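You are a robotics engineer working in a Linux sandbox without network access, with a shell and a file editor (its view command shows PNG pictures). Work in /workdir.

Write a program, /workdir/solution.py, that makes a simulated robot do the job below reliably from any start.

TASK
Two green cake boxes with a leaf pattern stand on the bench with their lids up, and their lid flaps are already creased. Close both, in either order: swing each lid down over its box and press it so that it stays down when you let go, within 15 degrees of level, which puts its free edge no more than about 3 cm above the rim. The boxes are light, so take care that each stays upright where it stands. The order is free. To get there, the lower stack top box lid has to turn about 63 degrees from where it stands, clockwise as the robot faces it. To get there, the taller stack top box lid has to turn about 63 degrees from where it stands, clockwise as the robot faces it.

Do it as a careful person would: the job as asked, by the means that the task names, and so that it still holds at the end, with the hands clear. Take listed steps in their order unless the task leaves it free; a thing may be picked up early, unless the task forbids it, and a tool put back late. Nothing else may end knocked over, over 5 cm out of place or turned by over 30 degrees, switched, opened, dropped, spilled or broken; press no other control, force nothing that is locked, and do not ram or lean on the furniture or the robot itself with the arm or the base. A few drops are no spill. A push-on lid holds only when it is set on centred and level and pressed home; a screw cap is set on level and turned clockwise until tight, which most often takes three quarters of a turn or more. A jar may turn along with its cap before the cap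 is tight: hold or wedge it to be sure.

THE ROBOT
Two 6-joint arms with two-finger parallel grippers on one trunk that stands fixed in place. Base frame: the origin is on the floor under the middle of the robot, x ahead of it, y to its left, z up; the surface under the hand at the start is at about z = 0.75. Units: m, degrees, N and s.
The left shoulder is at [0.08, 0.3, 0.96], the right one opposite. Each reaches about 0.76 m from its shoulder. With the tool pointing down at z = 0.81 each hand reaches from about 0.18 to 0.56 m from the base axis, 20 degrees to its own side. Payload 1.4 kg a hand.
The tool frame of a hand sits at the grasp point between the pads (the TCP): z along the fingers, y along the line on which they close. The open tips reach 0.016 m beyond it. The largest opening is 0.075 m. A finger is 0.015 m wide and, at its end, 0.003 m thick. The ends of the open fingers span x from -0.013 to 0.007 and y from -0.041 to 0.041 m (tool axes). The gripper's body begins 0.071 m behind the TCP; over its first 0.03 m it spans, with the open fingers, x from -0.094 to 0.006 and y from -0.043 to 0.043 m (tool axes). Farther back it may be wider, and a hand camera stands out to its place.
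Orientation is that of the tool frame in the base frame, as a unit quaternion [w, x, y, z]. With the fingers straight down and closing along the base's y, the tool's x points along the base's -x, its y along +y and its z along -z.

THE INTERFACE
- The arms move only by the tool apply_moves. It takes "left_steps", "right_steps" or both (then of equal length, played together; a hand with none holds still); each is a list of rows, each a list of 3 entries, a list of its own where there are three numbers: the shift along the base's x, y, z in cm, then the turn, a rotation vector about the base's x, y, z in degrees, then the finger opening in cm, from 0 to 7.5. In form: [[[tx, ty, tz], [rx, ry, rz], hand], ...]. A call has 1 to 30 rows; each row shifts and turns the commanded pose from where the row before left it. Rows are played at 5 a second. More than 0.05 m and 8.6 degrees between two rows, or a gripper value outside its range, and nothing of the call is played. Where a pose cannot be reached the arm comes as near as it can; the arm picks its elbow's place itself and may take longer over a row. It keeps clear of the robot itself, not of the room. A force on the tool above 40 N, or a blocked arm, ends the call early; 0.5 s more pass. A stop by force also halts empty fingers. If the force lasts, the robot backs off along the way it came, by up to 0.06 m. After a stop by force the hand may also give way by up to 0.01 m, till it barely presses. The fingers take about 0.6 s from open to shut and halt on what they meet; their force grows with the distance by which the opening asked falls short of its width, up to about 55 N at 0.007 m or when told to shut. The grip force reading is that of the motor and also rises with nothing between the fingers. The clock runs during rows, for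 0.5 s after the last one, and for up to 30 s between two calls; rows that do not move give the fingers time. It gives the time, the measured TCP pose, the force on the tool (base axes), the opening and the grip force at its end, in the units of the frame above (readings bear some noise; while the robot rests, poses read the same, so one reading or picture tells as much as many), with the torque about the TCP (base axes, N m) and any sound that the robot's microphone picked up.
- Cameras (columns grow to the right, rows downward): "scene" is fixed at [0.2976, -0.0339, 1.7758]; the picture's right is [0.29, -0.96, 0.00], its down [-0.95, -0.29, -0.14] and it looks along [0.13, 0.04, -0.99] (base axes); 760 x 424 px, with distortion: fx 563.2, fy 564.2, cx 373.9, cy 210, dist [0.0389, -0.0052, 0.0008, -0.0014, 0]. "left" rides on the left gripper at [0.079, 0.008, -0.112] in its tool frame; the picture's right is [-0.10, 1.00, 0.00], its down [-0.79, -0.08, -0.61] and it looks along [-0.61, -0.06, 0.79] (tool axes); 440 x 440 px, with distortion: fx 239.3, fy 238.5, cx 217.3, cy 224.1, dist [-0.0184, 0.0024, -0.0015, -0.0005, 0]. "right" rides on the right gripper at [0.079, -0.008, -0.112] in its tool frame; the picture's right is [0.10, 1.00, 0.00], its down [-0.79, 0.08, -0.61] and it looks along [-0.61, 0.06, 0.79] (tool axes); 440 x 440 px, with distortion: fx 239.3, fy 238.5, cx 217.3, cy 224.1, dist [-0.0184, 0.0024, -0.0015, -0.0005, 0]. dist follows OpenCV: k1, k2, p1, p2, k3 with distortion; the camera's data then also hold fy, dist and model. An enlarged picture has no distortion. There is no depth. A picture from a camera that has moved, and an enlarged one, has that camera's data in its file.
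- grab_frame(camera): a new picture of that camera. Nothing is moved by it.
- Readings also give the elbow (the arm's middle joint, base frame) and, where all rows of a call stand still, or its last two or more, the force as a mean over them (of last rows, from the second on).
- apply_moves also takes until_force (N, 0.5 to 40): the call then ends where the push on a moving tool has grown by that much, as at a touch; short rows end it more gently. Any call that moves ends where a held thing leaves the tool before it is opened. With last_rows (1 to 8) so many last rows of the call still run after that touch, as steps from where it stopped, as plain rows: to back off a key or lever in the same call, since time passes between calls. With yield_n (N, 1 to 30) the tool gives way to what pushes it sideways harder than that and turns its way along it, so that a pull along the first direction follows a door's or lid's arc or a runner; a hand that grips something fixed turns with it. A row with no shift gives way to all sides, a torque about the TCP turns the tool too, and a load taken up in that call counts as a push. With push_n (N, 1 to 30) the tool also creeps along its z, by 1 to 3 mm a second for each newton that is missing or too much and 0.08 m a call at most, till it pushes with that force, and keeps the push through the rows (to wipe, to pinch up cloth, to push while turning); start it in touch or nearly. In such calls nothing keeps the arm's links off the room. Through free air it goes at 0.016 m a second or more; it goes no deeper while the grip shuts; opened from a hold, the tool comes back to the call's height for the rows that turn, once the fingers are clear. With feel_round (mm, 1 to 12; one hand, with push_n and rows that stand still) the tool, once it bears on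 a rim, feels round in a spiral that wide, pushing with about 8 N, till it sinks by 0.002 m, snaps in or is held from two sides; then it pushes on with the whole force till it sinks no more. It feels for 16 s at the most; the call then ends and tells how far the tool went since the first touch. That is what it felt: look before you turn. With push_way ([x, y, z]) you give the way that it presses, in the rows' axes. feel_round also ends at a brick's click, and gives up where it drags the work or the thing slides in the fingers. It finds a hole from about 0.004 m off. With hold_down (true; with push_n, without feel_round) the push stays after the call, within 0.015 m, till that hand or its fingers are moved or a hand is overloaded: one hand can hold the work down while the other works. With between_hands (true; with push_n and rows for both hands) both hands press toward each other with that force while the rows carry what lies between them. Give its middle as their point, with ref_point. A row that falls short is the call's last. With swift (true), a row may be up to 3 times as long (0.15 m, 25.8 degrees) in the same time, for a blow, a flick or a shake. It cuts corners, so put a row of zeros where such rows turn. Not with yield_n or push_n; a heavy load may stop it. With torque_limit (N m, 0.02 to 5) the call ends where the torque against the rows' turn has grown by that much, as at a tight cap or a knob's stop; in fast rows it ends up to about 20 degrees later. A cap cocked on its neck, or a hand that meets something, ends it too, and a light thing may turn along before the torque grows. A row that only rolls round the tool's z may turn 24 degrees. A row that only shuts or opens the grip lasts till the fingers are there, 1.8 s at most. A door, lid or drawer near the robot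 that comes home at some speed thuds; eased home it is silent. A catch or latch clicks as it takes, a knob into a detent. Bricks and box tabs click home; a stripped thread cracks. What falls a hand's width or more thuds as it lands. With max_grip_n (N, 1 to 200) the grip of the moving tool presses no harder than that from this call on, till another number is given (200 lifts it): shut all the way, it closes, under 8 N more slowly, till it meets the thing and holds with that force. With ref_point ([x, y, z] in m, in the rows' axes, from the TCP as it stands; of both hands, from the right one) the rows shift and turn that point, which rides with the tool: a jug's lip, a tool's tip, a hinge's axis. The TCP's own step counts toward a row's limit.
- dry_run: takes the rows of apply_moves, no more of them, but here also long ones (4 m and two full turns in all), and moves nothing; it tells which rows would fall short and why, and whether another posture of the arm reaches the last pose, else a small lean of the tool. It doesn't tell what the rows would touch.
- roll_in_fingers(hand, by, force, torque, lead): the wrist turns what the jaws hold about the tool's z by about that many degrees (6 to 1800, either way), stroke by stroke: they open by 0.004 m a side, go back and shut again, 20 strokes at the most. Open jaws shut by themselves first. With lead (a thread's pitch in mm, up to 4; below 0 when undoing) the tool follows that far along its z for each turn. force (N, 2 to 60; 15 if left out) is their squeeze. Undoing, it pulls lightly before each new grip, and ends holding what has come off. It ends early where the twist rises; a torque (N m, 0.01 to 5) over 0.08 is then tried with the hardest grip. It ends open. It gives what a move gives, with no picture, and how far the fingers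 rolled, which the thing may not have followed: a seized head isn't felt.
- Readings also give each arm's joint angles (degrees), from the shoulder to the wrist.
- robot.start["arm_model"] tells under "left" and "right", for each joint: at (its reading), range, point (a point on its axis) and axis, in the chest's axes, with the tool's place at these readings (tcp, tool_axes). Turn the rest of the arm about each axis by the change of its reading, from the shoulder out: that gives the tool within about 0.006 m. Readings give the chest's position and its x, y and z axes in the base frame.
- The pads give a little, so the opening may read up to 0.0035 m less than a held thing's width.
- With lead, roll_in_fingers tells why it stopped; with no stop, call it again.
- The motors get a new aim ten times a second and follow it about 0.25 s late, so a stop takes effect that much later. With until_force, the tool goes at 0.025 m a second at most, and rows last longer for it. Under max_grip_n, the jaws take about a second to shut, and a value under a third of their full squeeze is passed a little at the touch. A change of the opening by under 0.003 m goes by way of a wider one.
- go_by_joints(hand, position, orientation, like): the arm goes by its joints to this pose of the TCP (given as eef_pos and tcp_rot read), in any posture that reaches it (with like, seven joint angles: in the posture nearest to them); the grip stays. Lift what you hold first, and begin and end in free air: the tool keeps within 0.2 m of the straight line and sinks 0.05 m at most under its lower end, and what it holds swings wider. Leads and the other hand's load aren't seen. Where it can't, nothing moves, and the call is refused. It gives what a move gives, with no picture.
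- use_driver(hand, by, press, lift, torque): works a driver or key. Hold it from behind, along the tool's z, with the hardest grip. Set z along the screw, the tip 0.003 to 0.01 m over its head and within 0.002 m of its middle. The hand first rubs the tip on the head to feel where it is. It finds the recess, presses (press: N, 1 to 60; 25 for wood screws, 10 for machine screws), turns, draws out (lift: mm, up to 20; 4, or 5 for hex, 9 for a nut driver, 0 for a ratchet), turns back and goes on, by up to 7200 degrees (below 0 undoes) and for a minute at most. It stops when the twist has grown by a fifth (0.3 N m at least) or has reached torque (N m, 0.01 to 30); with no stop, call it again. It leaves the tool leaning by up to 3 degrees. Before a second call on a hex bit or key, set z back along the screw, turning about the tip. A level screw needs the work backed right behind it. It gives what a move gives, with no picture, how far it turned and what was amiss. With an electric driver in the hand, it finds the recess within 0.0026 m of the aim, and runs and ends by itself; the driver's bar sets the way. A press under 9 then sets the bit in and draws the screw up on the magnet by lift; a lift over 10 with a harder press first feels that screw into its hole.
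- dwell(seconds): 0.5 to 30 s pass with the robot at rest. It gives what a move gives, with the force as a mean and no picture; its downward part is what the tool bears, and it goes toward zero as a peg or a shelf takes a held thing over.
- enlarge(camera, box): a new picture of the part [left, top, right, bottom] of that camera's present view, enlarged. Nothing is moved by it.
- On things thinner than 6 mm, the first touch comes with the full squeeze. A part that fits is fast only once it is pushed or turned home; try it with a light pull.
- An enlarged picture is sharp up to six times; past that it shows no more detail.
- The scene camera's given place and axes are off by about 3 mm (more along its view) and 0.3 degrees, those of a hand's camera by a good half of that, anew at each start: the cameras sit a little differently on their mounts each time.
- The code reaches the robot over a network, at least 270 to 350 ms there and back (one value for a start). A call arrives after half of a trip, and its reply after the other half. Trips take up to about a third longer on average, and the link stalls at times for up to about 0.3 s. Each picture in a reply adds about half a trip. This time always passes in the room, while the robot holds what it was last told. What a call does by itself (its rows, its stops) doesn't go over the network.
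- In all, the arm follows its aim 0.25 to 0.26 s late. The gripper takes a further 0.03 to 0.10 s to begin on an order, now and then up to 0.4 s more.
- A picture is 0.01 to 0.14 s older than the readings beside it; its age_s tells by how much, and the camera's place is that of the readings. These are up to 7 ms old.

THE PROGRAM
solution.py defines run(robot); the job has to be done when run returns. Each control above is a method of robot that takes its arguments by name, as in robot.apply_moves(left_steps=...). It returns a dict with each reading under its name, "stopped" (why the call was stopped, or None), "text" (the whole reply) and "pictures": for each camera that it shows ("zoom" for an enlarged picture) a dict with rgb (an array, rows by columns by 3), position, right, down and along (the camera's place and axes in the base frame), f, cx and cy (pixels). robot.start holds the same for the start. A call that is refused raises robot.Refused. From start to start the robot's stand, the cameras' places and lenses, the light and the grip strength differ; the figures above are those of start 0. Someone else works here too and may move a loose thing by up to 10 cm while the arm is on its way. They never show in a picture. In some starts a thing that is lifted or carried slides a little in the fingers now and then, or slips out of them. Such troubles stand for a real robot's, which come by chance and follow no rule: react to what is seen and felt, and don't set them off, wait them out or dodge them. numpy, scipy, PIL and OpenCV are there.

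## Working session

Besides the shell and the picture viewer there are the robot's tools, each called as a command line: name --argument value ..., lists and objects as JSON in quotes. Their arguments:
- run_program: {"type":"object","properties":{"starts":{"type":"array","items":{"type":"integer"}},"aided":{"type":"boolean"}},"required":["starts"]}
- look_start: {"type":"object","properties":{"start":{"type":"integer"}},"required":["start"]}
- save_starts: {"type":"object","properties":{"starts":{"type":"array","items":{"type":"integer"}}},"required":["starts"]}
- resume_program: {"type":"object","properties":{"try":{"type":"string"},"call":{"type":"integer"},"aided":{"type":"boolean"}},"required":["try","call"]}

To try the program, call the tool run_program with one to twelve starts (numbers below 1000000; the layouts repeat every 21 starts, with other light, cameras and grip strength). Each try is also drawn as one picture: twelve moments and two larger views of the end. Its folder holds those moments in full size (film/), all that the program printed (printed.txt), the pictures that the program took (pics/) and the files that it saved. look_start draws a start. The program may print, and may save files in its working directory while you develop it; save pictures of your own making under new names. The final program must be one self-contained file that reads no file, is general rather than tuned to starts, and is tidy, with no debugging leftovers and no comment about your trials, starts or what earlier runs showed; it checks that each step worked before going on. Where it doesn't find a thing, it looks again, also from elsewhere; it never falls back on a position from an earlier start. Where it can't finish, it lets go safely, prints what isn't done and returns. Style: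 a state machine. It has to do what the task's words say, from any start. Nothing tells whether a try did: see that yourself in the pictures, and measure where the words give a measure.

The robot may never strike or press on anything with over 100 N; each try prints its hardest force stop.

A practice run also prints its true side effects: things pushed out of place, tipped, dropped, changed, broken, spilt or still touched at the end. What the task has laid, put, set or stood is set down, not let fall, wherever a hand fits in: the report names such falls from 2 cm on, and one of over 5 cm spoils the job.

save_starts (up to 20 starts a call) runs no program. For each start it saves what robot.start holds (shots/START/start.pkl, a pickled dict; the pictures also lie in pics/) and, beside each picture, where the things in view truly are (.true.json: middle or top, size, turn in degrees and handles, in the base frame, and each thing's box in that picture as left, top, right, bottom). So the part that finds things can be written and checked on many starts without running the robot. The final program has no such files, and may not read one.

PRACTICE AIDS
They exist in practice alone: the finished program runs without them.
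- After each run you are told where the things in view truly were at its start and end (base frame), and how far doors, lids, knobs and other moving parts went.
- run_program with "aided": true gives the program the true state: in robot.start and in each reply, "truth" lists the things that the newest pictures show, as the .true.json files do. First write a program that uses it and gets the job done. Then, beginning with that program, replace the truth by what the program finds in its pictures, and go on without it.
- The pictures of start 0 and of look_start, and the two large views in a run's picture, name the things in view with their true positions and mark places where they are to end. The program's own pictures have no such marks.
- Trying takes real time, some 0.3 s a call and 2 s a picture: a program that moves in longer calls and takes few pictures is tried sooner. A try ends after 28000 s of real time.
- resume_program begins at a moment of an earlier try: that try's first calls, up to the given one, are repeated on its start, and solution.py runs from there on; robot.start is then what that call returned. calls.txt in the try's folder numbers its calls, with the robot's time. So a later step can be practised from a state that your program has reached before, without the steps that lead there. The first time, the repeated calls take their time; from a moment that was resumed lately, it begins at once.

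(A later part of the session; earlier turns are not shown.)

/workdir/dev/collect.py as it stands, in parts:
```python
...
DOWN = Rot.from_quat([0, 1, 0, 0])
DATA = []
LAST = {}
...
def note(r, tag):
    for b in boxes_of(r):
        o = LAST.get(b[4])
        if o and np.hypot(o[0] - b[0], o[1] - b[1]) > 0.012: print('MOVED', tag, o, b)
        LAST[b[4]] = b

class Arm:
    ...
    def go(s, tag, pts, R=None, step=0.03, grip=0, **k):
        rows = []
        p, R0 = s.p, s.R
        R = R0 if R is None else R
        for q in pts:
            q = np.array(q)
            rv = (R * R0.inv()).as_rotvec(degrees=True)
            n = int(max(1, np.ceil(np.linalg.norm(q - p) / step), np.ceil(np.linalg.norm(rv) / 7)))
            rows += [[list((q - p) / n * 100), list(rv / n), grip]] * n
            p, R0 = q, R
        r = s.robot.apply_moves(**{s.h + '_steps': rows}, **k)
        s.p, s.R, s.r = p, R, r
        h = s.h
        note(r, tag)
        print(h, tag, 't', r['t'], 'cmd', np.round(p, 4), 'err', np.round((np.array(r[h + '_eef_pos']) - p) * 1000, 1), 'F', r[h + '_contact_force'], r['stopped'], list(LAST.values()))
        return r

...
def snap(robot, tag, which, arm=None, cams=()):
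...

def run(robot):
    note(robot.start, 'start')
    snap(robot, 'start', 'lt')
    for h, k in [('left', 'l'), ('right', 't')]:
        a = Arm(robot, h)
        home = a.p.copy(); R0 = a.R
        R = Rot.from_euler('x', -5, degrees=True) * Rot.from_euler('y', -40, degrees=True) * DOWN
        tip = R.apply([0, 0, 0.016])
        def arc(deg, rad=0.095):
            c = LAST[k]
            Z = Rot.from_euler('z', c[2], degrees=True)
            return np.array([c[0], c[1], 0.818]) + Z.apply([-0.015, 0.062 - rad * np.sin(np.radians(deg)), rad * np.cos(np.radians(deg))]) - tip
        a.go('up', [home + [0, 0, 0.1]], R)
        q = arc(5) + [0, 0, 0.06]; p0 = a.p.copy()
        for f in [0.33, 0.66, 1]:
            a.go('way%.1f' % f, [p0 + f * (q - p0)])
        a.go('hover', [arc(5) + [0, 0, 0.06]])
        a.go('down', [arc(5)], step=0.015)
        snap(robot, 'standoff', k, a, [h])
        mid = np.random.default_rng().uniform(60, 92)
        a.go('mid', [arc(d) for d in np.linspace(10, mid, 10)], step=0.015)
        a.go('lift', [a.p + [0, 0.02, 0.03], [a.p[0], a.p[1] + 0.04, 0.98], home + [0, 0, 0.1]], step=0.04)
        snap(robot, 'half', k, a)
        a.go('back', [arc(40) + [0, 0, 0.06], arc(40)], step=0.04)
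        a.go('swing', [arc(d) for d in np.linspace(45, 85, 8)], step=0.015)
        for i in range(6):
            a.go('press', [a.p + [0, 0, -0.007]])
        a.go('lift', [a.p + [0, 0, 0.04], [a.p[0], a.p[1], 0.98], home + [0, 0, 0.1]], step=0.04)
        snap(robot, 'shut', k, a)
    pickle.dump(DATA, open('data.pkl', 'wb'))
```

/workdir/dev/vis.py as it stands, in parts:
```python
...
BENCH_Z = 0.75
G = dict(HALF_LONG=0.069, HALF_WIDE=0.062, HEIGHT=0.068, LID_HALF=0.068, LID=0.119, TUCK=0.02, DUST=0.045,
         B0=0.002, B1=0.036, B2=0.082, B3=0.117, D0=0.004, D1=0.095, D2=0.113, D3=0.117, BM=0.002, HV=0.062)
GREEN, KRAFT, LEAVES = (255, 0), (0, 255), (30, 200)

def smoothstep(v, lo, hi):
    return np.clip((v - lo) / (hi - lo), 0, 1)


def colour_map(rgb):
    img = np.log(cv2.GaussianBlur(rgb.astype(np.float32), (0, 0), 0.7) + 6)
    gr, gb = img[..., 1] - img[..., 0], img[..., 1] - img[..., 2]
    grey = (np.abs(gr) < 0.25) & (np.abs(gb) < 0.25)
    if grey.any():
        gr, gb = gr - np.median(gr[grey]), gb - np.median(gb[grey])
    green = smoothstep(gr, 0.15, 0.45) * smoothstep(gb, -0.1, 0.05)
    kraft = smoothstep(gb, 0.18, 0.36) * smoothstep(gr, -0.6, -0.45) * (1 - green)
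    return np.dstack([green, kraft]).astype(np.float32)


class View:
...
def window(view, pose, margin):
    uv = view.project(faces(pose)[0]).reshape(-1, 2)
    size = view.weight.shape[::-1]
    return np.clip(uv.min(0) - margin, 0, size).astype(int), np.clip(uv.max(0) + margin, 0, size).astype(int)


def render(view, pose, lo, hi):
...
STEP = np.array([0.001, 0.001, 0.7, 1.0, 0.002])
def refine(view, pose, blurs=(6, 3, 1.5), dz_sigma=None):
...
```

View /tmp/s.png

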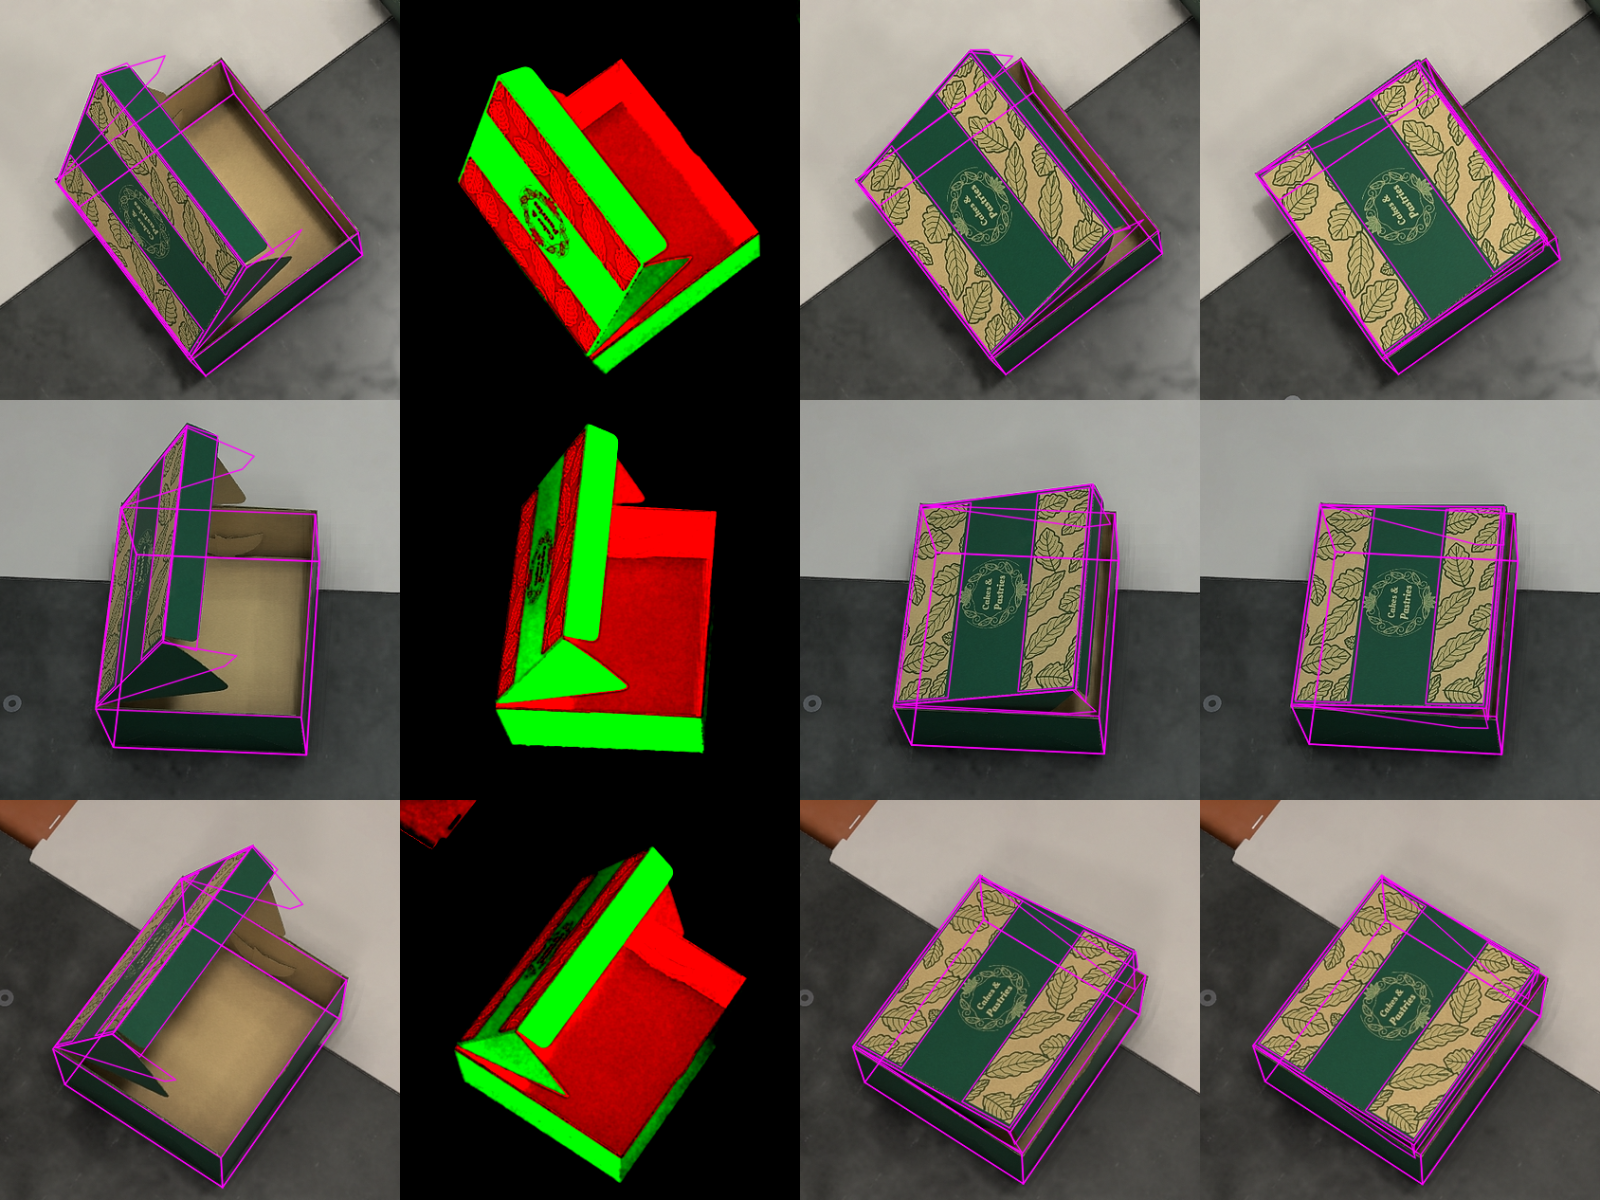

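```bash
cd /workdir; python3 - <<'EOF'
s=open('dev/collect.py').read()
s=s[:s.index('def run(robot):')]
s=s.replace("print(h, tag, 't'","LOG.append((h, tag, 't'").replace("list(LAST.values()))\n        return r","list(LAST.values())))\n        return r").replace("DATA = []","DATA = []; LOG = []")
s+='''def run(robot):
    note(robot.start, 'start')
    rng = np.random.default_rng()
    arms = {h: Arm(robot, h) for h in ('left', 'right')}
    def T(t): return Rot.from_euler('y', -t, degrees=True) * DOWN
    park = {'left': np.array([0.33, 0.38, 0.99]), 'right': np.array([0.33, -0.38, 0.99])}
    for h, a in arms.items():
        a.go('over', [a.p + [0, 0, 0.1], [0.36, 0.17 * np.sign(a.p[1]), 1.03]], T(10), step=0.04)
        snap(robot, 'over', '', a, [h])
        a.go('park', [park[h]], T(35), step=0.04)
    snap(robot, 'start', 'lt')
    for h, k in [('left', 'l'), ('right', 't')]:
        a = arms[h]
        R = T(rng.choice([35, 45, 55]))
        tip = R.apply([0, 0, 0.016])
        def arc(deg, rad=0.095):
            c = LAST[k]
            Z = Rot.from_euler('z', c[2], degrees=True)
            return np.array([c[0], c[1], 0.818]) + Z.apply([0, 0.062 - rad * np.sin(np.radians(deg)), rad * np.cos(np.radians(deg))]) - tip
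        q = arc(5, 0.1)
        a.go('hover', [[q[0], q[1], 0.99]], R, step=0.04)
        a.go('down', [arc(5, 0.1)], step=0.02)
        snap(robot, 'standoff', '', a, [h])
        mid = rng.uniform(70, 97)
        a.go('mid', [arc(d) for d in np.linspace(10, mid, 12)], step=0.015)
        a.go('lift', [a.p + [0, 0.01, 0.04], [a.p[0], a.p[1] + 0.02, 0.99], park[h]], step=0.04)
        snap(robot, 'half', k, a)
        s0 = LAST[k][3] - 22
        q = arc(s0, 0.1)
        a.go('back', [[q[0], q[1], 0.99], q], step=0.04)
        snap(robot, 'standoff', '', a, [h])
        r = a.go('swing', [arc(d) for d in np.linspace(s0 + 5, 88, 6)], step=0.015)
        for i in range(8):
            z = r[h + '_eef_pos'][2]
            r = a.go('press', [a.p + [0, 0, -0.006]])
            if z - r[h + '_eef_pos'][2] < 0.002: break
        a.go('lift', [a.p + [0, 0, 0.04], [a.p[0], a.p[1], 0.99], park[h]], step=0.04)
        snap(robot, 'shut', k, a)
    d1 = robot.dry_run(left_steps=[[[10, -10, 0], [0, 0, 0], 0]])
    d2 = robot.dry_run(left_steps=[[[10, -10, 0], [0, 0, 0], 0], [[40, 0, 0], [0, 0, 0], 0]])
    pickle.dump(DATA, open('data.pkl', 'wb'))
    open('log.txt', 'w').write('\\n'.join(' '.join(map(str, l)) for l in LOG) + '\\n' + repr(d1) + '\\n' + repr(d2))
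'''
open('dev/collect2.py','w').write(s); open('solution.py','w').write(s)
EOF
```

```text
(no output)
```

run_program --starts '[4,8,10,11,17,21]' --aided true

```text
start 4: the program ran to its end; ended at 65 s after 48 calls; force stops 0; side effects: none; picture: runs/006_start4/film.png
truly, at the start (base frame, m): lower stack top box lid middle [0.5, 0.104, 0.871], turned to 27.4 degrees (shut 90.0, open -25.0); taller stack top box lid middle [0.5, -0.136, 0.871], turned to 27.4 degrees (shut 90.0, open -25.0); taller stack top box left dust flap middle [0.434, -0.156, 0.861], turned to 94.9 degrees (shut 89.0, open 0.0); taller stack top box tuck flap middle [0.5, -0.173, 0.919], turned to 95.3 degrees (shut 82.0, open 0.0); cake box middle [0.5, -0.171, 0.784], turned 0.0 degrees; lower stack top box left dust flap middle [0.434, 0.084, 0.861], turned to 94.9 degrees (shut 89.0, open 0.0); taller stack top box right dust flap middle [0.566, -0.156, 0.861], turned to 94.9 degrees (shut 89.0, open 0.0); order card middle [0.6, -0.35, 0.75], turned -88.0 degrees; lower stack top box tuck flap middle [0.5, 0.067, 0.919], turned to 95.3 degrees (shut 82.0, open 0.0); cake box middle [0.5, 0.069, 0.784], turned 0.0 degrees; lower stack top box right dust flap middle [0.566, 0.084, 0.861], turned to 94.9 degrees (shut 89.0, open 0.0); top green box blank tuck flap middle [0.648, 0.363, 0.758], turned to -0.1 degrees (shut 90.0, open 0.0); green box blank tuck flap middle [0.645, 0.37, 0.754], turned to 0.0 degrees (shut 90.0, open 0.0); green box blank tuck flap middle [0.648, 0.363, 0.757], turned to -0.1 degrees (shut 90.0, open 0.0); green box blank tuck flap middle [0.646, 0.371, 0.753], turned to 0.0 degrees (shut 90.0, open 0.0); green box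 blank tuck flap middle [0.651, 0.376, 0.756], turned to -0.0 degrees (shut 90.0, open 0.0)
truly, at the end (base frame, m): lower stack top box lid middle [0.498, 0.072, 0.825], turned to 83.4 degrees (shut 90.0, open -25.0); taller stack top box lid middle [0.499, -0.169, 0.825], turned to 83.2 degrees (shut 90.0, open -25.0); taller stack top box tuck flap middle [0.499, -0.23, 0.822], turned to 95.1 degrees (shut 82.0, open 0.0); taller stack top box left dust flap middle [0.433, -0.172, 0.803], turned to 95.2 degrees (shut 89.0, open 0.0); cake box middle [0.499, -0.172, 0.784], turned 0.0 degrees; lower stack top box left dust flap middle [0.432, 0.07, 0.803], turned to 95.0 degrees (shut 89.0, open 0.0); order card middle [0.6, -0.35, 0.75], turned -88.0 degrees; taller stack top box right dust flap middle [0.565, -0.172, 0.803], turned to 95.2 degrees (shut 89.0, open 0.0); ink pad middle [0.599, -0.505, 0.757], turned -90.0 degrees; green box blank tuck flap middle [0.645, 0.37, 0.754], turned to 0.0 degrees (shut 90.0, open 0.0); top green box blank tuck flap middle [0.648, 0.363, 0.758], turned to -0.1 degrees (shut 90.0, open 0.0); green box blank tuck flap middle [0.651, 0.376, 0.756], turned to -0.0 degrees (shut 90.0, open 0.0); green box blank tuck flap middle [0.652, 0.396, 0.752], turned to 0.0 degrees (shut 90.0, open 0.0); cake box middle [0.498, 0.07, 0.784], turned 0.0 degrees; lower stack top box right dust flap middle [0.564, 0.07, 0.803], turned to 95.0 degrees (shut 89.0, open 0.0); lower stack top box tuck flap middle [0.498, 0.012, 0.822], turned to 95.2 degrees (shut 82.0, open 0.0)
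truly, parts that move: lower stack top box lid turns from 90 (shut) to -25 (open) degrees: 27.4 at the start, 27.4 to 95.7 on the way, 83.4 at the end; taller stack top box lid turns from 90 (shut) to -25 (open) degrees: 27.4 at the start, 27.4 to 95.7 on the way, 83.2 at the end; taller stack top box left dust flap turns from 89 (shut) to 0 (open) degrees: 94.9 at the start, 94.9 to 95.3 on the way, 95.2 at the end; taller stack top box tuck flap turns from 82 (shut) to 0 (open) degrees: 95.3 at the start, 95.1 to 95.3 on the way, 95.1 at the end; lower stack top box left dust flap turns from 89 (shut) to 0 (open) degrees: 94.9 at the start, 94.9 to 95 on the way, 95 at the end; taller stack top box right dust flap turns from 89 (shut) to 0 (open) degrees: 94.9 at the start, 94.9 to 95.2 on the way, 95.2 at the end; lower stack top box tuck flap turns from 82 (shut) to 0 (open) degrees: 95.3 at the start, 95.2 to 95.3 on the way, 95.2 at the end; lower stack top box right dust flap turns from 89 (shut) to 0 (open) degrees: 94.9 at the start, 94.9 to 95 on the way, 95 at the end

start 8: the program ran to its end; ended at 77 s after 53 calls; force stops 0; side effects: none; picture: runs/006_start8/film.png
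truly, at the start (base frame, m): lower stack top box lid middle [0.55, 0.154, 0.871], turned to 27.4 degrees (shut 90.0, open -25.0); taller stack top box lid middle [0.55, -0.086, 0.871], turned to 27.4 degrees (shut 90.0, open -25.0); lower stack top box left dust flap middle [0.484, 0.134, 0.861], turned to 94.9 degrees (shut 89.0, open 0.0); taller stack top box left dust flap middle [0.484, -0.106, 0.861], turned to 94.9 degrees (shut 89.0, open 0.0); taller stack top box tuck flap middle [0.55, -0.123, 0.919], turned to 95.3 degrees (shut 82.0, open 0.0); lower stack top box tuck flap middle [0.55, 0.117, 0.919], turned to 95.3 degrees (shut 82.0, open 0.0); cake box middle [0.55, 0.119, 0.784], turned 0.0 degrees; cake box middle [0.55, -0.121, 0.784], turned 0.0 degrees; lower stack top box right dust flap middle [0.616, 0.134, 0.861], turned to 94.9 degrees (shut 89.0, open 0.0); order card middle [0.65, -0.3, 0.75], turned -88.0 degrees; taller stack top box right dust flap middle [0.616, -0.106, 0.861], turned to 94.9 degrees (shut 89.0, open 0.0); ink pad middle [0.649, -0.455, 0.757], turned -90.0 degrees; top green box blank tuck flap middle [0.698, 0.413, 0.758], turned to -0.1 degrees (shut 90.0, open 0.0); green box blank tuck flap middle [0.695, 0.42, 0.754], turned to 0.0 degrees (shut 90.0, open 0.0); green box blank tuck flap middle [0.701, 0.426, 0.756], turned to -0.0 degrees (shut 90.0, open 0.0); green box blank tuck flap middle [0.702, 0.446, 0.752], turned to 0.0 degrees (shut 90.0, open 0.0)
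truly, at the end (base frame, m): lower stack top box lid middle [0.549, 0.121, 0.825], turned to 83.4 degrees (shut 90.0, open -25.0); taller stack top box lid middle [0.549, -0.121, 0.825], turned to 83.3 degrees (shut 90.0, open -25.0); taller stack top box tuck flap middle [0.549, -0.181, 0.822], turned to 95.1 degrees (shut 82.0, open 0.0); lower stack top box left dust flap middle [0.483, 0.119, 0.803], turned to 95.3 degrees (shut 89.0, open 0.0); taller stack top box left dust flap middle [0.483, -0.123, 0.803], turned to 95.0 degrees (shut 89.0, open 0.0); cake box middle [0.549, 0.119, 0.784], turned 0.0 degrees; ink pad middle [0.649, -0.455, 0.757], turned -90.0 degrees; cake box middle [0.549, -0.123, 0.784], turned 0.0 degrees; order card middle [0.65, -0.3, 0.75], turned -88.0 degrees; lower stack top box tuck flap middle [0.549, 0.061, 0.822], turned to 95.1 degrees (shut 82.0, open 0.0); lower stack top box right dust flap middle [0.615, 0.119, 0.803], turned to 95.3 degrees (shut 89.0, open 0.0); taller stack top box right dust flap middle [0.615, -0.123, 0.803], turned to 95.0 degrees (shut 89.0, open 0.0); green box blank tuck flap middle [0.695, 0.42, 0.754], turned to 0.0 degrees (shut 90.0, open 0.0); top green box blank tuck flap middle [0.698, 0.413, 0.758], turned to -0.1 degrees (shut 90.0, open 0.0); green box blank tuck flap middle [0.698, 0.413, 0.757], turned to -0.1 degrees (shut 90.0, open 0.0); green box blank tuck flap middle [0.696, 0.421, 0.753], turned to 0.0 degrees (shut 90.0, open 0.0)
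truly, parts that move: lower stack top box lid turns from 90 (shut) to -25 (open) degrees: 27.4 at the start, 27.4 to 95.7 on the way, 83.4 at the end; taller stack top box lid turns from 90 (shut) to -25 (open) degrees: 27.4 at the start, 27.4 to 95.7 on the way, 83.3 at the end; lower stack top box left dust flap turns from 89 (shut) to 0 (open) degrees: 94.9 at the start, 94.9 to 95.3 on the way, 95.3 at the end; taller stack top box left dust flap turns from 89 (shut) to 0 (open) degrees: 94.9 at the start, 94.9 to 95 on the way, 95 at the end; taller stack top box tuck flap turns from 82 (shut) to 0 (open) degrees: 95.3 at the start, 95.1 to 95.3 on the way, 95.1 at the end; lower stack top box tuck flap turns from 82 (shut) to 0 (open) degrees: 95.3 at the start, 95.1 to 95.3 on the way, 95.1 at the end; lower stack top box right dust flap turns from 89 (shut) to 0 (open) degrees: 94.9 at the start, 94.9 to 95.3 on the way, 95.3 at the end; taller stack top box right dust flap turns from 89 (shut) to 0 (open) degrees: 94.9 at the start, 94.9 to 95 on the way, 95 at the end

start 10: the program ran to its end; ended at 66 s after 49 calls; force stops 0; side effects: none; picture: runs/006_start10/film.png
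truly, at the start (base frame, m): lower stack top box lid middle [0.5, 0.104, 0.871], turned to 27.4 degrees (shut 90.0, open -25.0); taller stack top box lid middle [0.5, -0.136, 0.871], turned to 27.4 degrees (shut 90.0, open -25.0); taller stack top box left dust flap middle [0.434, -0.156, 0.861], turned to 94.9 degrees (shut 89.0, open 0.0); taller stack top box tuck flap middle [0.5, -0.173, 0.919], turned to 95.3 degrees (shut 82.0, open 0.0); cake box middle [0.5, -0.171, 0.784], turned 0.0 degrees; lower stack top box left dust flap middle [0.434, 0.084, 0.861], turned to 94.9 degrees (shut 89.0, open 0.0); taller stack top box right dust flap middle [0.566, -0.156, 0.861], turned to 94.9 degrees (shut 89.0, open 0.0); order card middle [0.6, -0.35, 0.75], turned -88.0 degrees; lower stack top box tuck flap middle [0.5, 0.067, 0.919], turned to 95.3 degrees (shut 82.0, open 0.0); cake box middle [0.5, 0.069, 0.784], turned 0.0 degrees; lower stack top box right dust flap middle [0.566, 0.084, 0.861], turned to 94.9 degrees (shut 89.0, open 0.0); top green box blank tuck flap middle [0.648, 0.363, 0.758], turned to -0.1 degrees (shut 90.0, open 0.0); green box blank tuck flap middle [0.645, 0.37, 0.754], turned to 0.0 degrees (shut 90.0, open 0.0); green box blank tuck flap middle [0.646, 0.371, 0.753], turned to 0.0 degrees (shut 90.0, open 0.0); green box blank tuck flap middle [0.651, 0.376, 0.756], turned to -0.0 degrees (shut 90.0, open 0.0); ink pad middle [0.599, -0.505, 0.757], turned -90.0 degrees
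truly, at the end (base frame, m): lower stack top box lid middle [0.497, 0.073, 0.825], turned to 83.4 degrees (shut 90.0, open -25.0); taller stack top box lid middle [0.5, -0.169, 0.825], turned to 83.4 degrees (shut 90.0, open -25.0); taller stack top box tuck flap middle [0.499, -0.23, 0.822], turned to 95.1 degrees (shut 82.0, open 0.0); taller stack top box left dust flap middle [0.434, -0.171, 0.803], turned to 95.3 degrees (shut 89.0, open 0.0); cake box middle [0.5, -0.172, 0.784], turned -1.0 degrees; lower stack top box left dust flap middle [0.431, 0.071, 0.803], turned to 95.1 degrees (shut 89.0, open 0.0); order card middle [0.6, -0.35, 0.75], turned -88.0 degrees; taller stack top box right dust flap middle [0.566, -0.172, 0.803], turned to 95.3 degrees (shut 89.0, open 0.0); ink pad middle [0.599, -0.505, 0.757], turned -90.0 degrees; green box blank tuck flap middle [0.645, 0.37, 0.754], turned to 0.0 degrees (shut 90.0, open 0.0); top green box blank tuck flap middle [0.648, 0.363, 0.758], turned to -0.1 degrees (shut 90.0, open 0.0); green box blank tuck flap middle [0.646, 0.371, 0.753], turned to 0.0 degrees (shut 90.0, open 0.0); green box blank tuck flap middle [0.648, 0.363, 0.757], turned to -0.1 degrees (shut 90.0, open 0.0); green box blank tuck flap middle [0.651, 0.376, 0.756], turned to -0.0 degrees (shut 90.0, open 0.0); cake box middle [0.497, 0.07, 0.784], turned -1.0 degrees; lower stack top box right dust flap middle [0.563, 0.07, 0.803], turned to 95.1 degrees (shut 89.0, open 0.0)
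truly, parts that move: lower stack top box lid turns from 90 (shut) to -25 (open) degrees: 27.4 at the start, 27.4 to 95.7 on the way, 83.4 at the end; taller stack top box lid turns from 90 (shut) to -25 (open) degrees: 27.4 at the start, 27.4 to 95.8 on the way, 83.4 at the end; taller stack top box left dust flap turns from 89 (shut) to 0 (open) degrees: 94.9 at the start, 94.9 to 95.9 on the way, 95.3 at the end; taller stack top box tuck flap turns from 82 (shut) to 0 (open) degrees: 95.3 at the start, 95.1 to 95.3 on the way, 95.1 at the end; lower stack top box left dust flap turns from 89 (shut) to 0 (open) degrees: 94.9 at the start, 94.9 to 95.1 on the way, 95.1 at the end; taller stack top box right dust flap turns from 89 (shut) to 0 (open) degrees: 94.9 at the start, 94.9 to 95.9 on the way, 95.3 at the end; lower stack top box tuck flap turns from 82 (shut) to 0 (open) degrees: 95.3 at the start, 95.2 to 95.3 on the way, 95.2 at the end; lower stack top box right dust flap turns from 89 (shut) to 0 (open) degrees: 94.9 at the start, 94.9 to 95.1 on the way, 95.1 at the end

start 11: the program ran to its end; ended at 64 s after 47 calls; force stops 0; side effects: none; picture: runs/006_start11/film.png
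truly, at the start (base frame, m): lower stack top box lid middle [0.55, 0.154, 0.871], turned to 27.4 degrees (shut 90.0, open -25.0); taller stack top box lid middle [0.55, -0.086, 0.871], turned to 27.4 degrees (shut 90.0, open -25.0); lower stack top box left dust flap middle [0.484, 0.134, 0.861], turned to 94.9 degrees (shut 89.0, open 0.0); taller stack top box left dust flap middle [0.484, -0.106, 0.861], turned to 94.9 degrees (shut 89.0, open 0.0); taller stack top box tuck flap middle [0.55, -0.123, 0.919], turned to 95.3 degrees (shut 82.0, open 0.0); lower stack top box tuck flap middle [0.55, 0.117, 0.919], turned to 95.3 degrees (shut 82.0, open 0.0); cake box middle [0.55, -0.121, 0.784], turned 0.0 degrees; cake box middle [0.55, 0.119, 0.784], turned 0.0 degrees; order card middle [0.65, -0.3, 0.75], turned -88.0 degrees; taller stack top box right dust flap middle [0.616, -0.106, 0.861], turned to 94.9 degrees (shut 89.0, open 0.0); ink pad middle [0.649, -0.455, 0.757], turned -90.0 degrees; top green box blank tuck flap middle [0.698, 0.413, 0.758], turned to -0.1 degrees (shut 90.0, open 0.0); green box blank tuck flap middle [0.695, 0.42, 0.754], turned to 0.0 degrees (shut 90.0, open 0.0); green box blank tuck flap middle [0.701, 0.426, 0.756], turned to -0.0 degrees (shut 90.0, open 0.0); green box blank tuck flap middle [0.702, 0.446, 0.752], turned to 0.0 degrees (shut 90.0, open 0.0); ink pad lid middle [0.721, -0.455, 0.752], turned to 180.0 degrees (shut 0.0, open 180.0)
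truly, at the end (base frame, m): lower stack top box lid middle [0.549, 0.121, 0.825], turned to 83.3 degrees (shut 90.0, open -25.0); taller stack top box lid middle [0.55, -0.121, 0.825], turned to 83.3 degrees (shut 90.0, open -25.0); taller stack top box tuck flap middle [0.55, -0.181, 0.822], turned to 95.1 degrees (shut 82.0, open 0.0); taller stack top box left dust flap middle [0.484, -0.124, 0.803], turned to 95.0 degrees (shut 89.0, open 0.0); lower stack top box left dust flap middle [0.483, 0.119, 0.803], turned to 95.0 degrees (shut 89.0, open 0.0); cake box middle [0.55, -0.124, 0.784], turned 0.0 degrees; cake box middle [0.549, 0.119, 0.784], turned 0.0 degrees; ink pad middle [0.649, -0.455, 0.757], turned -90.0 degrees; order card middle [0.65, -0.3, 0.75], turned -88.0 degrees; lower stack top box tuck flap middle [0.549, 0.061, 0.822], turned to 95.1 degrees (shut 82.0, open 0.0); taller stack top box right dust flap middle [0.616, -0.124, 0.803], turned to 95.0 degrees (shut 89.0, open 0.0); lower stack top box right dust flap middle [0.615, 0.119, 0.803], turned to 95.0 degrees (shut 89.0, open 0.0); green box blank tuck flap middle [0.695, 0.42, 0.754], turned to 0.0 degrees (shut 90.0, open 0.0); top green box blank tuck flap middle [0.698, 0.413, 0.758], turned to -0.1 degrees (shut 90.0, open 0.0); green box blank tuck flap middle [0.698, 0.413, 0.757], turned to -0.1 degrees (shut 90.0, open 0.0); green box blank tuck flap middle [0.701, 0.426, 0.756], turned to -0.0 degrees (shut 90.0, open 0.0)
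truly, parts that move: lower stack top box lid turns from 90 (shut) to -25 (open) degrees: 27.4 at the start, 27.4 to 95.7 on the way, 83.3 at the end; taller stack top box lid turns from 90 (shut) to -25 (open) degrees: 27.4 at the start, 27.4 to 95.7 on the way, 83.3 at the end; lower stack top box left dust flap turns from 89 (shut) to 0 (open) degrees: 94.9 at the start, 94.9 to 95 on the way, 95 at the end; taller stack top box left dust flap turns from 89 (shut) to 0 (open) degrees: 94.9 at the start, 94.9 to 95 on the way, 95 at the end; taller stack top box tuck flap turns from 82 (shut) to 0 (open) degrees: 95.3 at the start, 95.1 to 95.3 on the way, 95.1 at the end; lower stack top box tuck flap turns from 82 (shut) to 0 (open) degrees: 95.3 at the start, 95.1 to 95.3 on the way, 95.1 at the end; taller stack top box right dust flap turns from 89 (shut) to 0 (open) degrees: 94.9 at the start, 94.9 to 95 on the way, 95 at the end; top green box blank tuck flap turns from 90 (shut) to 0 (open) degrees: -0.1 at the start, -0.1 to -0.1 on the way, -0.1 at the end

start 17: the program ran to its end; ended at 70 s after 52 calls; force stops 0; side effects: none; picture: runs/006_start17/film.png
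truly, at the start (base frame, m): lower stack top box lid middle [0.55, 0.154, 0.871], turned to 27.4 degrees (shut 90.0, open -25.0); taller stack top box lid middle [0.55, -0.086, 0.871], turned to 27.4 degrees (shut 90.0, open -25.0); lower stack top box left dust flap middle [0.484, 0.134, 0.861], turned to 94.9 degrees (shut 89.0, open 0.0); taller stack top box left dust flap middle [0.484, -0.106, 0.861], turned to 94.9 degrees (shut 89.0, open 0.0); taller stack top box tuck flap middle [0.55, -0.123, 0.919], turned to 95.3 degrees (shut 82.0, open 0.0); lower stack top box tuck flap middle [0.55, 0.117, 0.919], turned to 95.3 degrees (shut 82.0, open 0.0); cake box middle [0.55, 0.119, 0.784], turned 0.0 degrees; cake box middle [0.55, -0.121, 0.784], turned 0.0 degrees; lower stack top box right dust flap middle [0.616, 0.134, 0.861], turned to 94.9 degrees (shut 89.0, open 0.0); order card middle [0.65, -0.3, 0.75], turned -88.0 degrees; taller stack top box right dust flap middle [0.616, -0.106, 0.861], turned to 94.9 degrees (shut 89.0, open 0.0); ink pad middle [0.649, -0.455, 0.757], turned -90.0 degrees; top green box blank tuck flap middle [0.698, 0.413, 0.758], turned to -0.1 degrees (shut 90.0, open 0.0); green box blank tuck flap middle [0.695, 0.42, 0.754], turned to 0.0 degrees (shut 90.0, open 0.0); green box blank tuck flap middle [0.701, 0.426, 0.756], turned to -0.0 degrees (shut 90.0, open 0.0); green box blank tuck flap middle [0.702, 0.446, 0.752], turned to 0.0 degrees (shut 90.0, open 0.0)
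truly, at the end (base frame, m): lower stack top box lid middle [0.547, 0.124, 0.825], turned to 83.6 degrees (shut 90.0, open -25.0); taller stack top box lid middle [0.549, -0.119, 0.825], turned to 83.2 degrees (shut 90.0, open -25.0); taller stack top box tuck flap middle [0.549, -0.18, 0.822], turned to 95.1 degrees (shut 82.0, open 0.0); lower stack top box left dust flap middle [0.481, 0.123, 0.803], turned to 95.3 degrees (shut 89.0, open 0.0); taller stack top box left dust flap middle [0.483, -0.122, 0.803], turned to 95.0 degrees (shut 89.0, open 0.0); cake box middle [0.547, 0.122, 0.784], turned -1.0 degrees; cake box middle [0.549, -0.122, 0.784], turned 0.0 degrees; ink pad middle [0.649, -0.455, 0.757], turned -90.0 degrees; order card middle [0.65, -0.3, 0.75], turned -88.0 degrees; lower stack top box tuck flap middle [0.546, 0.064, 0.821], turned to 95.1 degrees (shut 82.0, open 0.0); lower stack top box right dust flap middle [0.612, 0.121, 0.803], turned to 95.3 degrees (shut 89.0, open 0.0); taller stack top box right dust flap middle [0.615, -0.122, 0.803], turned to 95.0 degrees (shut 89.0, open 0.0); green box blank tuck flap middle [0.695, 0.42, 0.754], turned to 0.0 degrees (shut 90.0, open 0.0); top green box blank tuck flap middle [0.698, 0.413, 0.758], turned to -0.1 degrees (shut 90.0, open 0.0); green box blank tuck flap middle [0.698, 0.413, 0.757], turned to -0.1 degrees (shut 90.0, open 0.0); green box blank tuck flap middle [0.696, 0.421, 0.753], turned to 0.0 degrees (shut 90.0, open 0.0)
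truly, parts that move: lower stack top box lid turns from 90 (shut) to -25 (open) degrees: 27.4 at the start, 27.4 to 95.8 on the way, 83.6 at the end; taller stack top box lid turns from 90 (shut) to -25 (open) degrees: 27.4 at the start, 27.4 to 95.7 on the way, 83.2 at the end; lower stack top box left dust flap turns from 89 (shut) to 0 (open) degrees: 94.9 at the start, 94.9 to 95.7 on the way, 95.3 at the end; taller stack top box left dust flap turns from 89 (shut) to 0 (open) degrees: 94.9 at the start, 94.9 to 95 on the way, 95 at the end; taller stack top box tuck flap turns from 82 (shut) to 0 (open) degrees: 95.3 at the start, 95.1 to 95.3 on the way, 95.1 at the end; lower stack top box tuck flap turns from 82 (shut) to 0 (open) degrees: 95.3 at the start, 95.1 to 95.3 on the way, 95.1 at the end; lower stack top box right dust flap turns from 89 (shut) to 0 (open) degrees: 94.9 at the start, 94.9 to 95.7 on the way, 95.3 at the end; taller stack top box right dust flap turns from 89 (shut) to 0 (open) degrees: 94.9 at the start, 94.9 to 95 on the way, 95 at the end

start 21: the program ran to its end; ended at 65 s after 50 calls; force stops 0; side effects: none; picture: runs/006_start21/film.png
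truly, at the start (base frame, m): lower stack top box lid middle [0.5, 0.154, 0.871], turned to 27.4 degrees (shut 90.0, open -25.0); taller stack top box lid middle [0.5, -0.086, 0.871], turned to 27.4 degrees (shut 90.0, open -25.0); lower stack top box left dust flap middle [0.434, 0.134, 0.861], turned to 94.9 degrees (shut 89.0, open 0.0); taller stack top box left dust flap middle [0.434, -0.106, 0.861], turned to 94.9 degrees (shut 89.0, open 0.0); taller stack top box tuck flap middle [0.5, -0.123, 0.919], turned to 95.3 degrees (shut 82.0, open 0.0); lower stack top box tuck flap middle [0.5, 0.117, 0.919], turned to 95.3 degrees (shut 82.0, open 0.0); cake box middle [0.5, 0.119, 0.784], turned 0.0 degrees; cake box middle [0.5, -0.121, 0.784], turned 0.0 degrees; lower stack top box right dust flap middle [0.566, 0.134, 0.861], turned to 94.9 degrees (shut 89.0, open 0.0); order card middle [0.6, -0.3, 0.75], turned -88.0 degrees; taller stack top box right dust flap middle [0.566, -0.106, 0.861], turned to 94.9 degrees (shut 89.0, open 0.0); ink pad middle [0.599, -0.455, 0.757], turned -90.0 degrees; top green box blank tuck flap middle [0.648, 0.413, 0.758], turned to -0.1 degrees (shut 90.0, open 0.0); green box blank tuck flap middle [0.645, 0.42, 0.754], turned to 0.0 degrees (shut 90.0, open 0.0); green box blank tuck flap middle [0.651, 0.426, 0.756], turned to -0.0 degrees (shut 90.0, open 0.0); green box blank tuck flap middle [0.652, 0.446, 0.752], turned to 0.0 degrees (shut 90.0, open 0.0)
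truly, at the end (base frame, m): lower stack top box lid middle [0.499, 0.122, 0.825], turned to 83.4 degrees (shut 90.0, open -25.0); taller stack top box lid middle [0.502, -0.119, 0.825], turned to 83.5 degrees (shut 90.0, open -25.0); taller stack top box tuck flap middle [0.501, -0.18, 0.822], turned to 95.1 degrees (shut 82.0, open 0.0); taller stack top box left dust flap middle [0.436, -0.121, 0.803], turned to 95.2 degrees (shut 89.0, open 0.0); lower stack top box left dust flap middle [0.433, 0.12, 0.803], turned to 95.0 degrees (shut 89.0, open 0.0); ink pad middle [0.599, -0.455, 0.757], turned -90.0 degrees; order card middle [0.6, -0.3, 0.75], turned -88.0 degrees; cake box middle [0.502, -0.122, 0.784], turned 0.0 degrees; cake box middle [0.499, 0.12, 0.784], turned 0.0 degrees; taller stack top box right dust flap middle [0.568, -0.122, 0.803], turned to 95.3 degrees (shut 89.0, open 0.0); green box blank tuck flap middle [0.645, 0.42, 0.754], turned to 0.0 degrees (shut 90.0, open 0.0); top green box blank tuck flap middle [0.648, 0.413, 0.758], turned to -0.1 degrees (shut 90.0, open 0.0); green box blank tuck flap middle [0.648, 0.413, 0.757], turned to -0.1 degrees (shut 90.0, open 0.0); green box blank tuck flap middle [0.646, 0.421, 0.753], turned to 0.0 degrees (shut 90.0, open 0.0); green box blank tuck flap middle [0.651, 0.426, 0.756], turned to -0.0 degrees (shut 90.0, open 0.0); lower stack top box tuck flap middle [0.498, 0.062, 0.822], turned to 95.1 degrees (shut 82.0, open 0.0)
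truly, parts that move: lower stack top box lid turns from 90 (shut) to -25 (open) degrees: 27.4 at the start, 27.4 to 95.7 on the way, 83.4 at the end; taller stack top box lid turns from 90 (shut) to -25 (open) degrees: 27.4 at the start, 27.4 to 95.8 on the way, 83.5 at the end; lower stack top box left dust flap turns from 89 (shut) to 0 (open) degrees: 94.9 at the start, 94.9 to 95 on the way, 95 at the end; taller stack top box left dust flap turns from 89 (shut) to 0 (open) degrees: 94.9 at the start, 94.9 to 96.4 on the way, 95.2 at the end; taller stack top box tuck flap turns from 82 (shut) to 0 (open) degrees: 95.3 at the start, 95.1 to 95.3 on the way, 95.1 at the end; lower stack top box tuck flap turns from 82 (shut) to 0 (open) degrees: 95.3 at the start, 95.1 to 95.3 on the way, 95.1 at the end; lower stack top box right dust flap turns from 89 (shut) to 0 (open) degrees: 94.9 at the start, 94.9 to 95 on the way, 95 at the end; taller stack top box right dust flap turns from 89 (shut) to 0 (open) degrees: 94.9 at the start, 94.9 to 96.4 on the way, 95.3 at the end
```

```bash
cd /workdir/dev; grep -H MOVED ../runs/006*/printed.txt; tail -2 ../runs/006_start21/log.txt | cut -c1-900; grep press ../runs/006_start8/log.txt | cut -c1-105
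python3 - <<'EOF'
s=open('vis.py').read()
s=s.replace("smoothstep(gr, 0.15, 0.45) * smoothstep(gb, -0.1, 0.05)","smoothstep(gr, 0.12, 0.3) * smoothstep(gb, -0.1, 0.03)")
s=s.replace("smoothstep(gb, 0.18, 0.36) * smoothstep(gr, -0.6, -0.45)","smoothstep(gb, 0.12, 0.26) * smoothstep(gr, -0.55, -0.42)")
s=s.replace("DUST=0.045","DUST=0.06").replace("D1=0.095, D2=0.113","D1=0.06, D2=0.066").replace("(30, 200)","(10, 230)")
open('vis.py','w').write(s)
EOF
cat > calib.py <<'EOF'
from vis import *
import vis, pickle, glob
items=[]
for f in sorted(glob.glob('../runs/00[56]*/data.pkl')):
    for d in pickle.load(open(f,'rb')):
        for k,p in d['pics'].items():
            if k.startswith('zoom') and d['tag']!='standoff':
                v=View(p,2); tr=np.array(d['boxes'][k[-1]][:4]); items.append([v,np.r_[tr,0],tr])
print(len(items))
keys=[k for k in G if k not in('HEIGHT',)]
def res(v,p,lo,hi): return cv2.GaussianBlur(render(v,p,lo,hi)-v.colours[lo[1]:hi[1],lo[0]:hi[0]],(0,0),1.5).ravel()
for it in items: it[1][:4]=refine(it[0],it[2],(3,1.5))[0]; it[1][3]=it[2][3]
for rnd in range(7):
    n=len(keys); H=np.zeros((n,n)); g=np.zeros(n); back=[]; tot=0
    for v,p,tr in items:
        lo,hi=window(v,p,12); r=res(v,p,lo,hi); tot+=r@r
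        A=np.array([res(v,p+d,lo,hi)-res(v,p-d,lo,hi) for d in np.diag(STEP)[[0,1,2,4]]])/2
        B=[]
        for k in keys:
            G[k]+=0.001; a=res(v,p,lo,hi); G[k]-=0.002; b=res(v,p,lo,hi); G[k]+=0.001; B.append((a-b)/2)
        B=np.array(B); AA=A@A.T; AA[3,3]+=3; ga=A@r; ga[3]+=3*p[4]/STEP[4]; Ai=np.linalg.inv(AA); C=B@A.T
        H+=B@B.T-C@Ai@C.T; g+=B@r-C@Ai@ga; back.append((Ai,ga,C))
    dg=-np.linalg.solve(H+5*np.eye(n),g)
    for k,d in zip(keys,dg): G[k]+=0.001*d
    for it,(Ai,ga,C) in zip(items,back): it[1][[0,1,2,4]]-=Ai@(ga+C.T@dg)*STEP[[0,1,2,4]]
    print(round(float(tot)))
print({k:round(float(v),4) for k,v in G.items()})
E=np.array([(p[:4]-tr)*[1000,1000,1,1] for v,p,tr in items]); print(E.mean(0),E.std(0)); print('dz',np.mean([i[1][4] for i in items]),np.std([i[1][4] for i in items]))
pickle.dump(G,open('G.pkl','wb'))
EOF
time python3 calib.py
```

```text
{'stopped': None, 'text': 'every row is in reach', 'every row is in reach': '', 'truth': [{'name': 'lower stack top box lid', 'centre': [0.499, 0.122, 0.825], 'handles': [[0.498, 0.063, 0.832]], 'moves': 'turns', 'axis': [1.0, -0.01, 0.0], 'pivot': [0.499, 0.182, 0.818], 'now': 83.4, 'shut_open': [90.0, -25.0]}, {'name': 'taller stack top box lid', 'centre': [0.502, -0.119, 0.825], 'handles': [[0.501, -0.178, 0.832]], 'moves': 'turns', 'axis': [1.0, -0.01, 0.0], 'pivot': [0.502, -0.06, 0.818], 'now': 83.5, 'shut_open': [90.0, -25.0]}, {'name': 'taller stack top box tuck flap', 'centre': [0.501, -0.18, 0.822], 'moves': 'turns', 'axis': [1.0, -0.01, 0.0], 'pivot': [0.501, -0.179, 0.831], 'now': 95.1, 'shut_open': [82.0, 0.0]}, {'name': 'taller stack top box left dust flap', 'centre': [0.436, -0.121, 0.803], 'moves': 'turns', 'axis': [-0.01, -0.99, 0.11], 'pivot': [0.434, -0.119, 0.825], 'n
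{'stopped': None, 'text': 'left hand would fall short: row 2 (row 2: the arm is stretched; short by 0.149 m and 0.0 degrees; no clear posture reaches the last pose from here)', 'left hand would fall short': 'row 2 (row 2: the arm is stretched; short by 0.149 m and 0.0 degrees; no clear posture reaches the last pose from here)', 'truth': [{'name': 'lower stack top box lid', 'centre': [0.499, 0.122, 0.825], 'handles': [[0.498, 0.063, 0.832]], 'moves': 'turns', 'axis': [1.0, -0.01, 0.0], 'pivot': [0.499, 0.182, 0.818], 'now': 83.4, 'shut_open': [90.0, -25.0]}, {'name': 'taller stack top box lid', 'centre': [0.502, -0.119, 0.825], 'handles': [[0.501, -0.178, 0.832]], 'moves': 'turns', 'axis': [1.0, -0.01, 0.0], 'pivot': [0.502, -0.06, 0.818], 'now': 83.5, 'shut_open': [90.0, -25.0]}, {'name': 'taller stack top box tuck flap', 'centre': [0.501, -0.18, 0.822], 'moves': 'turns', 'axis': [1.0, -
left press t 35.2 cmd [0.5387 0.0851 0.8266] err [ 2.8 -0.8  7.4] F [0.8, -1.1, 3.0] None [(0.55, 0.118, 
left press t 36.4 cmd [0.5387 0.0851 0.8206] err [ 3.  -1.2  7.6] F [0.0, 0.3, 1.8] None [(0.55, 0.118, 0
left press t 37.5 cmd [0.5387 0.0851 0.8146] err [ 2.5 -0.8  7.2] F [-4.6, 2.6, 2.9] None [(0.55, 0.118, 
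left press t 38.6 cmd [0.5387 0.0851 0.8086] err [ 5.1 -2.9 10.9] F [-3.8, 2.1, 2.7] None [(0.55, 0.118, 
left press t 39.8 cmd [0.5387 0.0851 0.8026] err [ 8.9 -5.  16.3] F [-0.1, 0.4, 3.7] None [(0.55, 0.118, 
right press t 66.7 cmd [ 0.5369 -0.1559  0.8245] err [2.3 1.8 5.6] F [-1.6, 0.4, 3.6] None [(0.549, 0.119
right press t 67.8 cmd [ 0.5369 -0.1559  0.8185] err [3.2 2.3 5.7] F [0.5, 0.3, 3.0] None [(0.549, 0.119,
right press t 69.0 cmd [ 0.5369 -0.1559  0.8125] err [3.1 2.4 5.8] F [1.5, 0.0, 2.1] None [(0.549, 0.119,
right press t 70.0 cmd [ 0.5369 -0.1559  0.8065] err [5.6 3.2 9.6] F [-0.6, 1.0, 2.3] None [(0.549, 0.119
right press t 71.2 cmd [ 0.5369 -0.1559  0.8005] err [ 9.8  5.1 15. ] F [0.2, 0.2, 4.0] None [(0.549, 0.1
60
37724
25333
24541
24437
24324
24418
24487
{'HALF_LONG': 0.0699, 'HALF_WIDE': 0.061, 'HEIGHT': 0.068, 'LID_HALF': 0.067, 'LID': 0.121, 'TUCK': 0.02, 'DUST': 0.0559, 'B0': 0.0018, 'B1': 0.035, 'B2': 0.0844, 'B3': 0.1183, 'D0': 0.0028, 'D1': 0.0564, 'D2': 0.0671, 'D3': 0.1197, 'BM': 0.0017, 'HV': 0.0641}
[ 0.57971528 -1.36115186 -0.16374184  0.        ] [3.3356956  1.58211891 0.30122223 0.        ]
dz -0.00025497093673920956 0.0017592385794976476
real	0m47.491s
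user	1m19.562s
sys	0m1.238s
```

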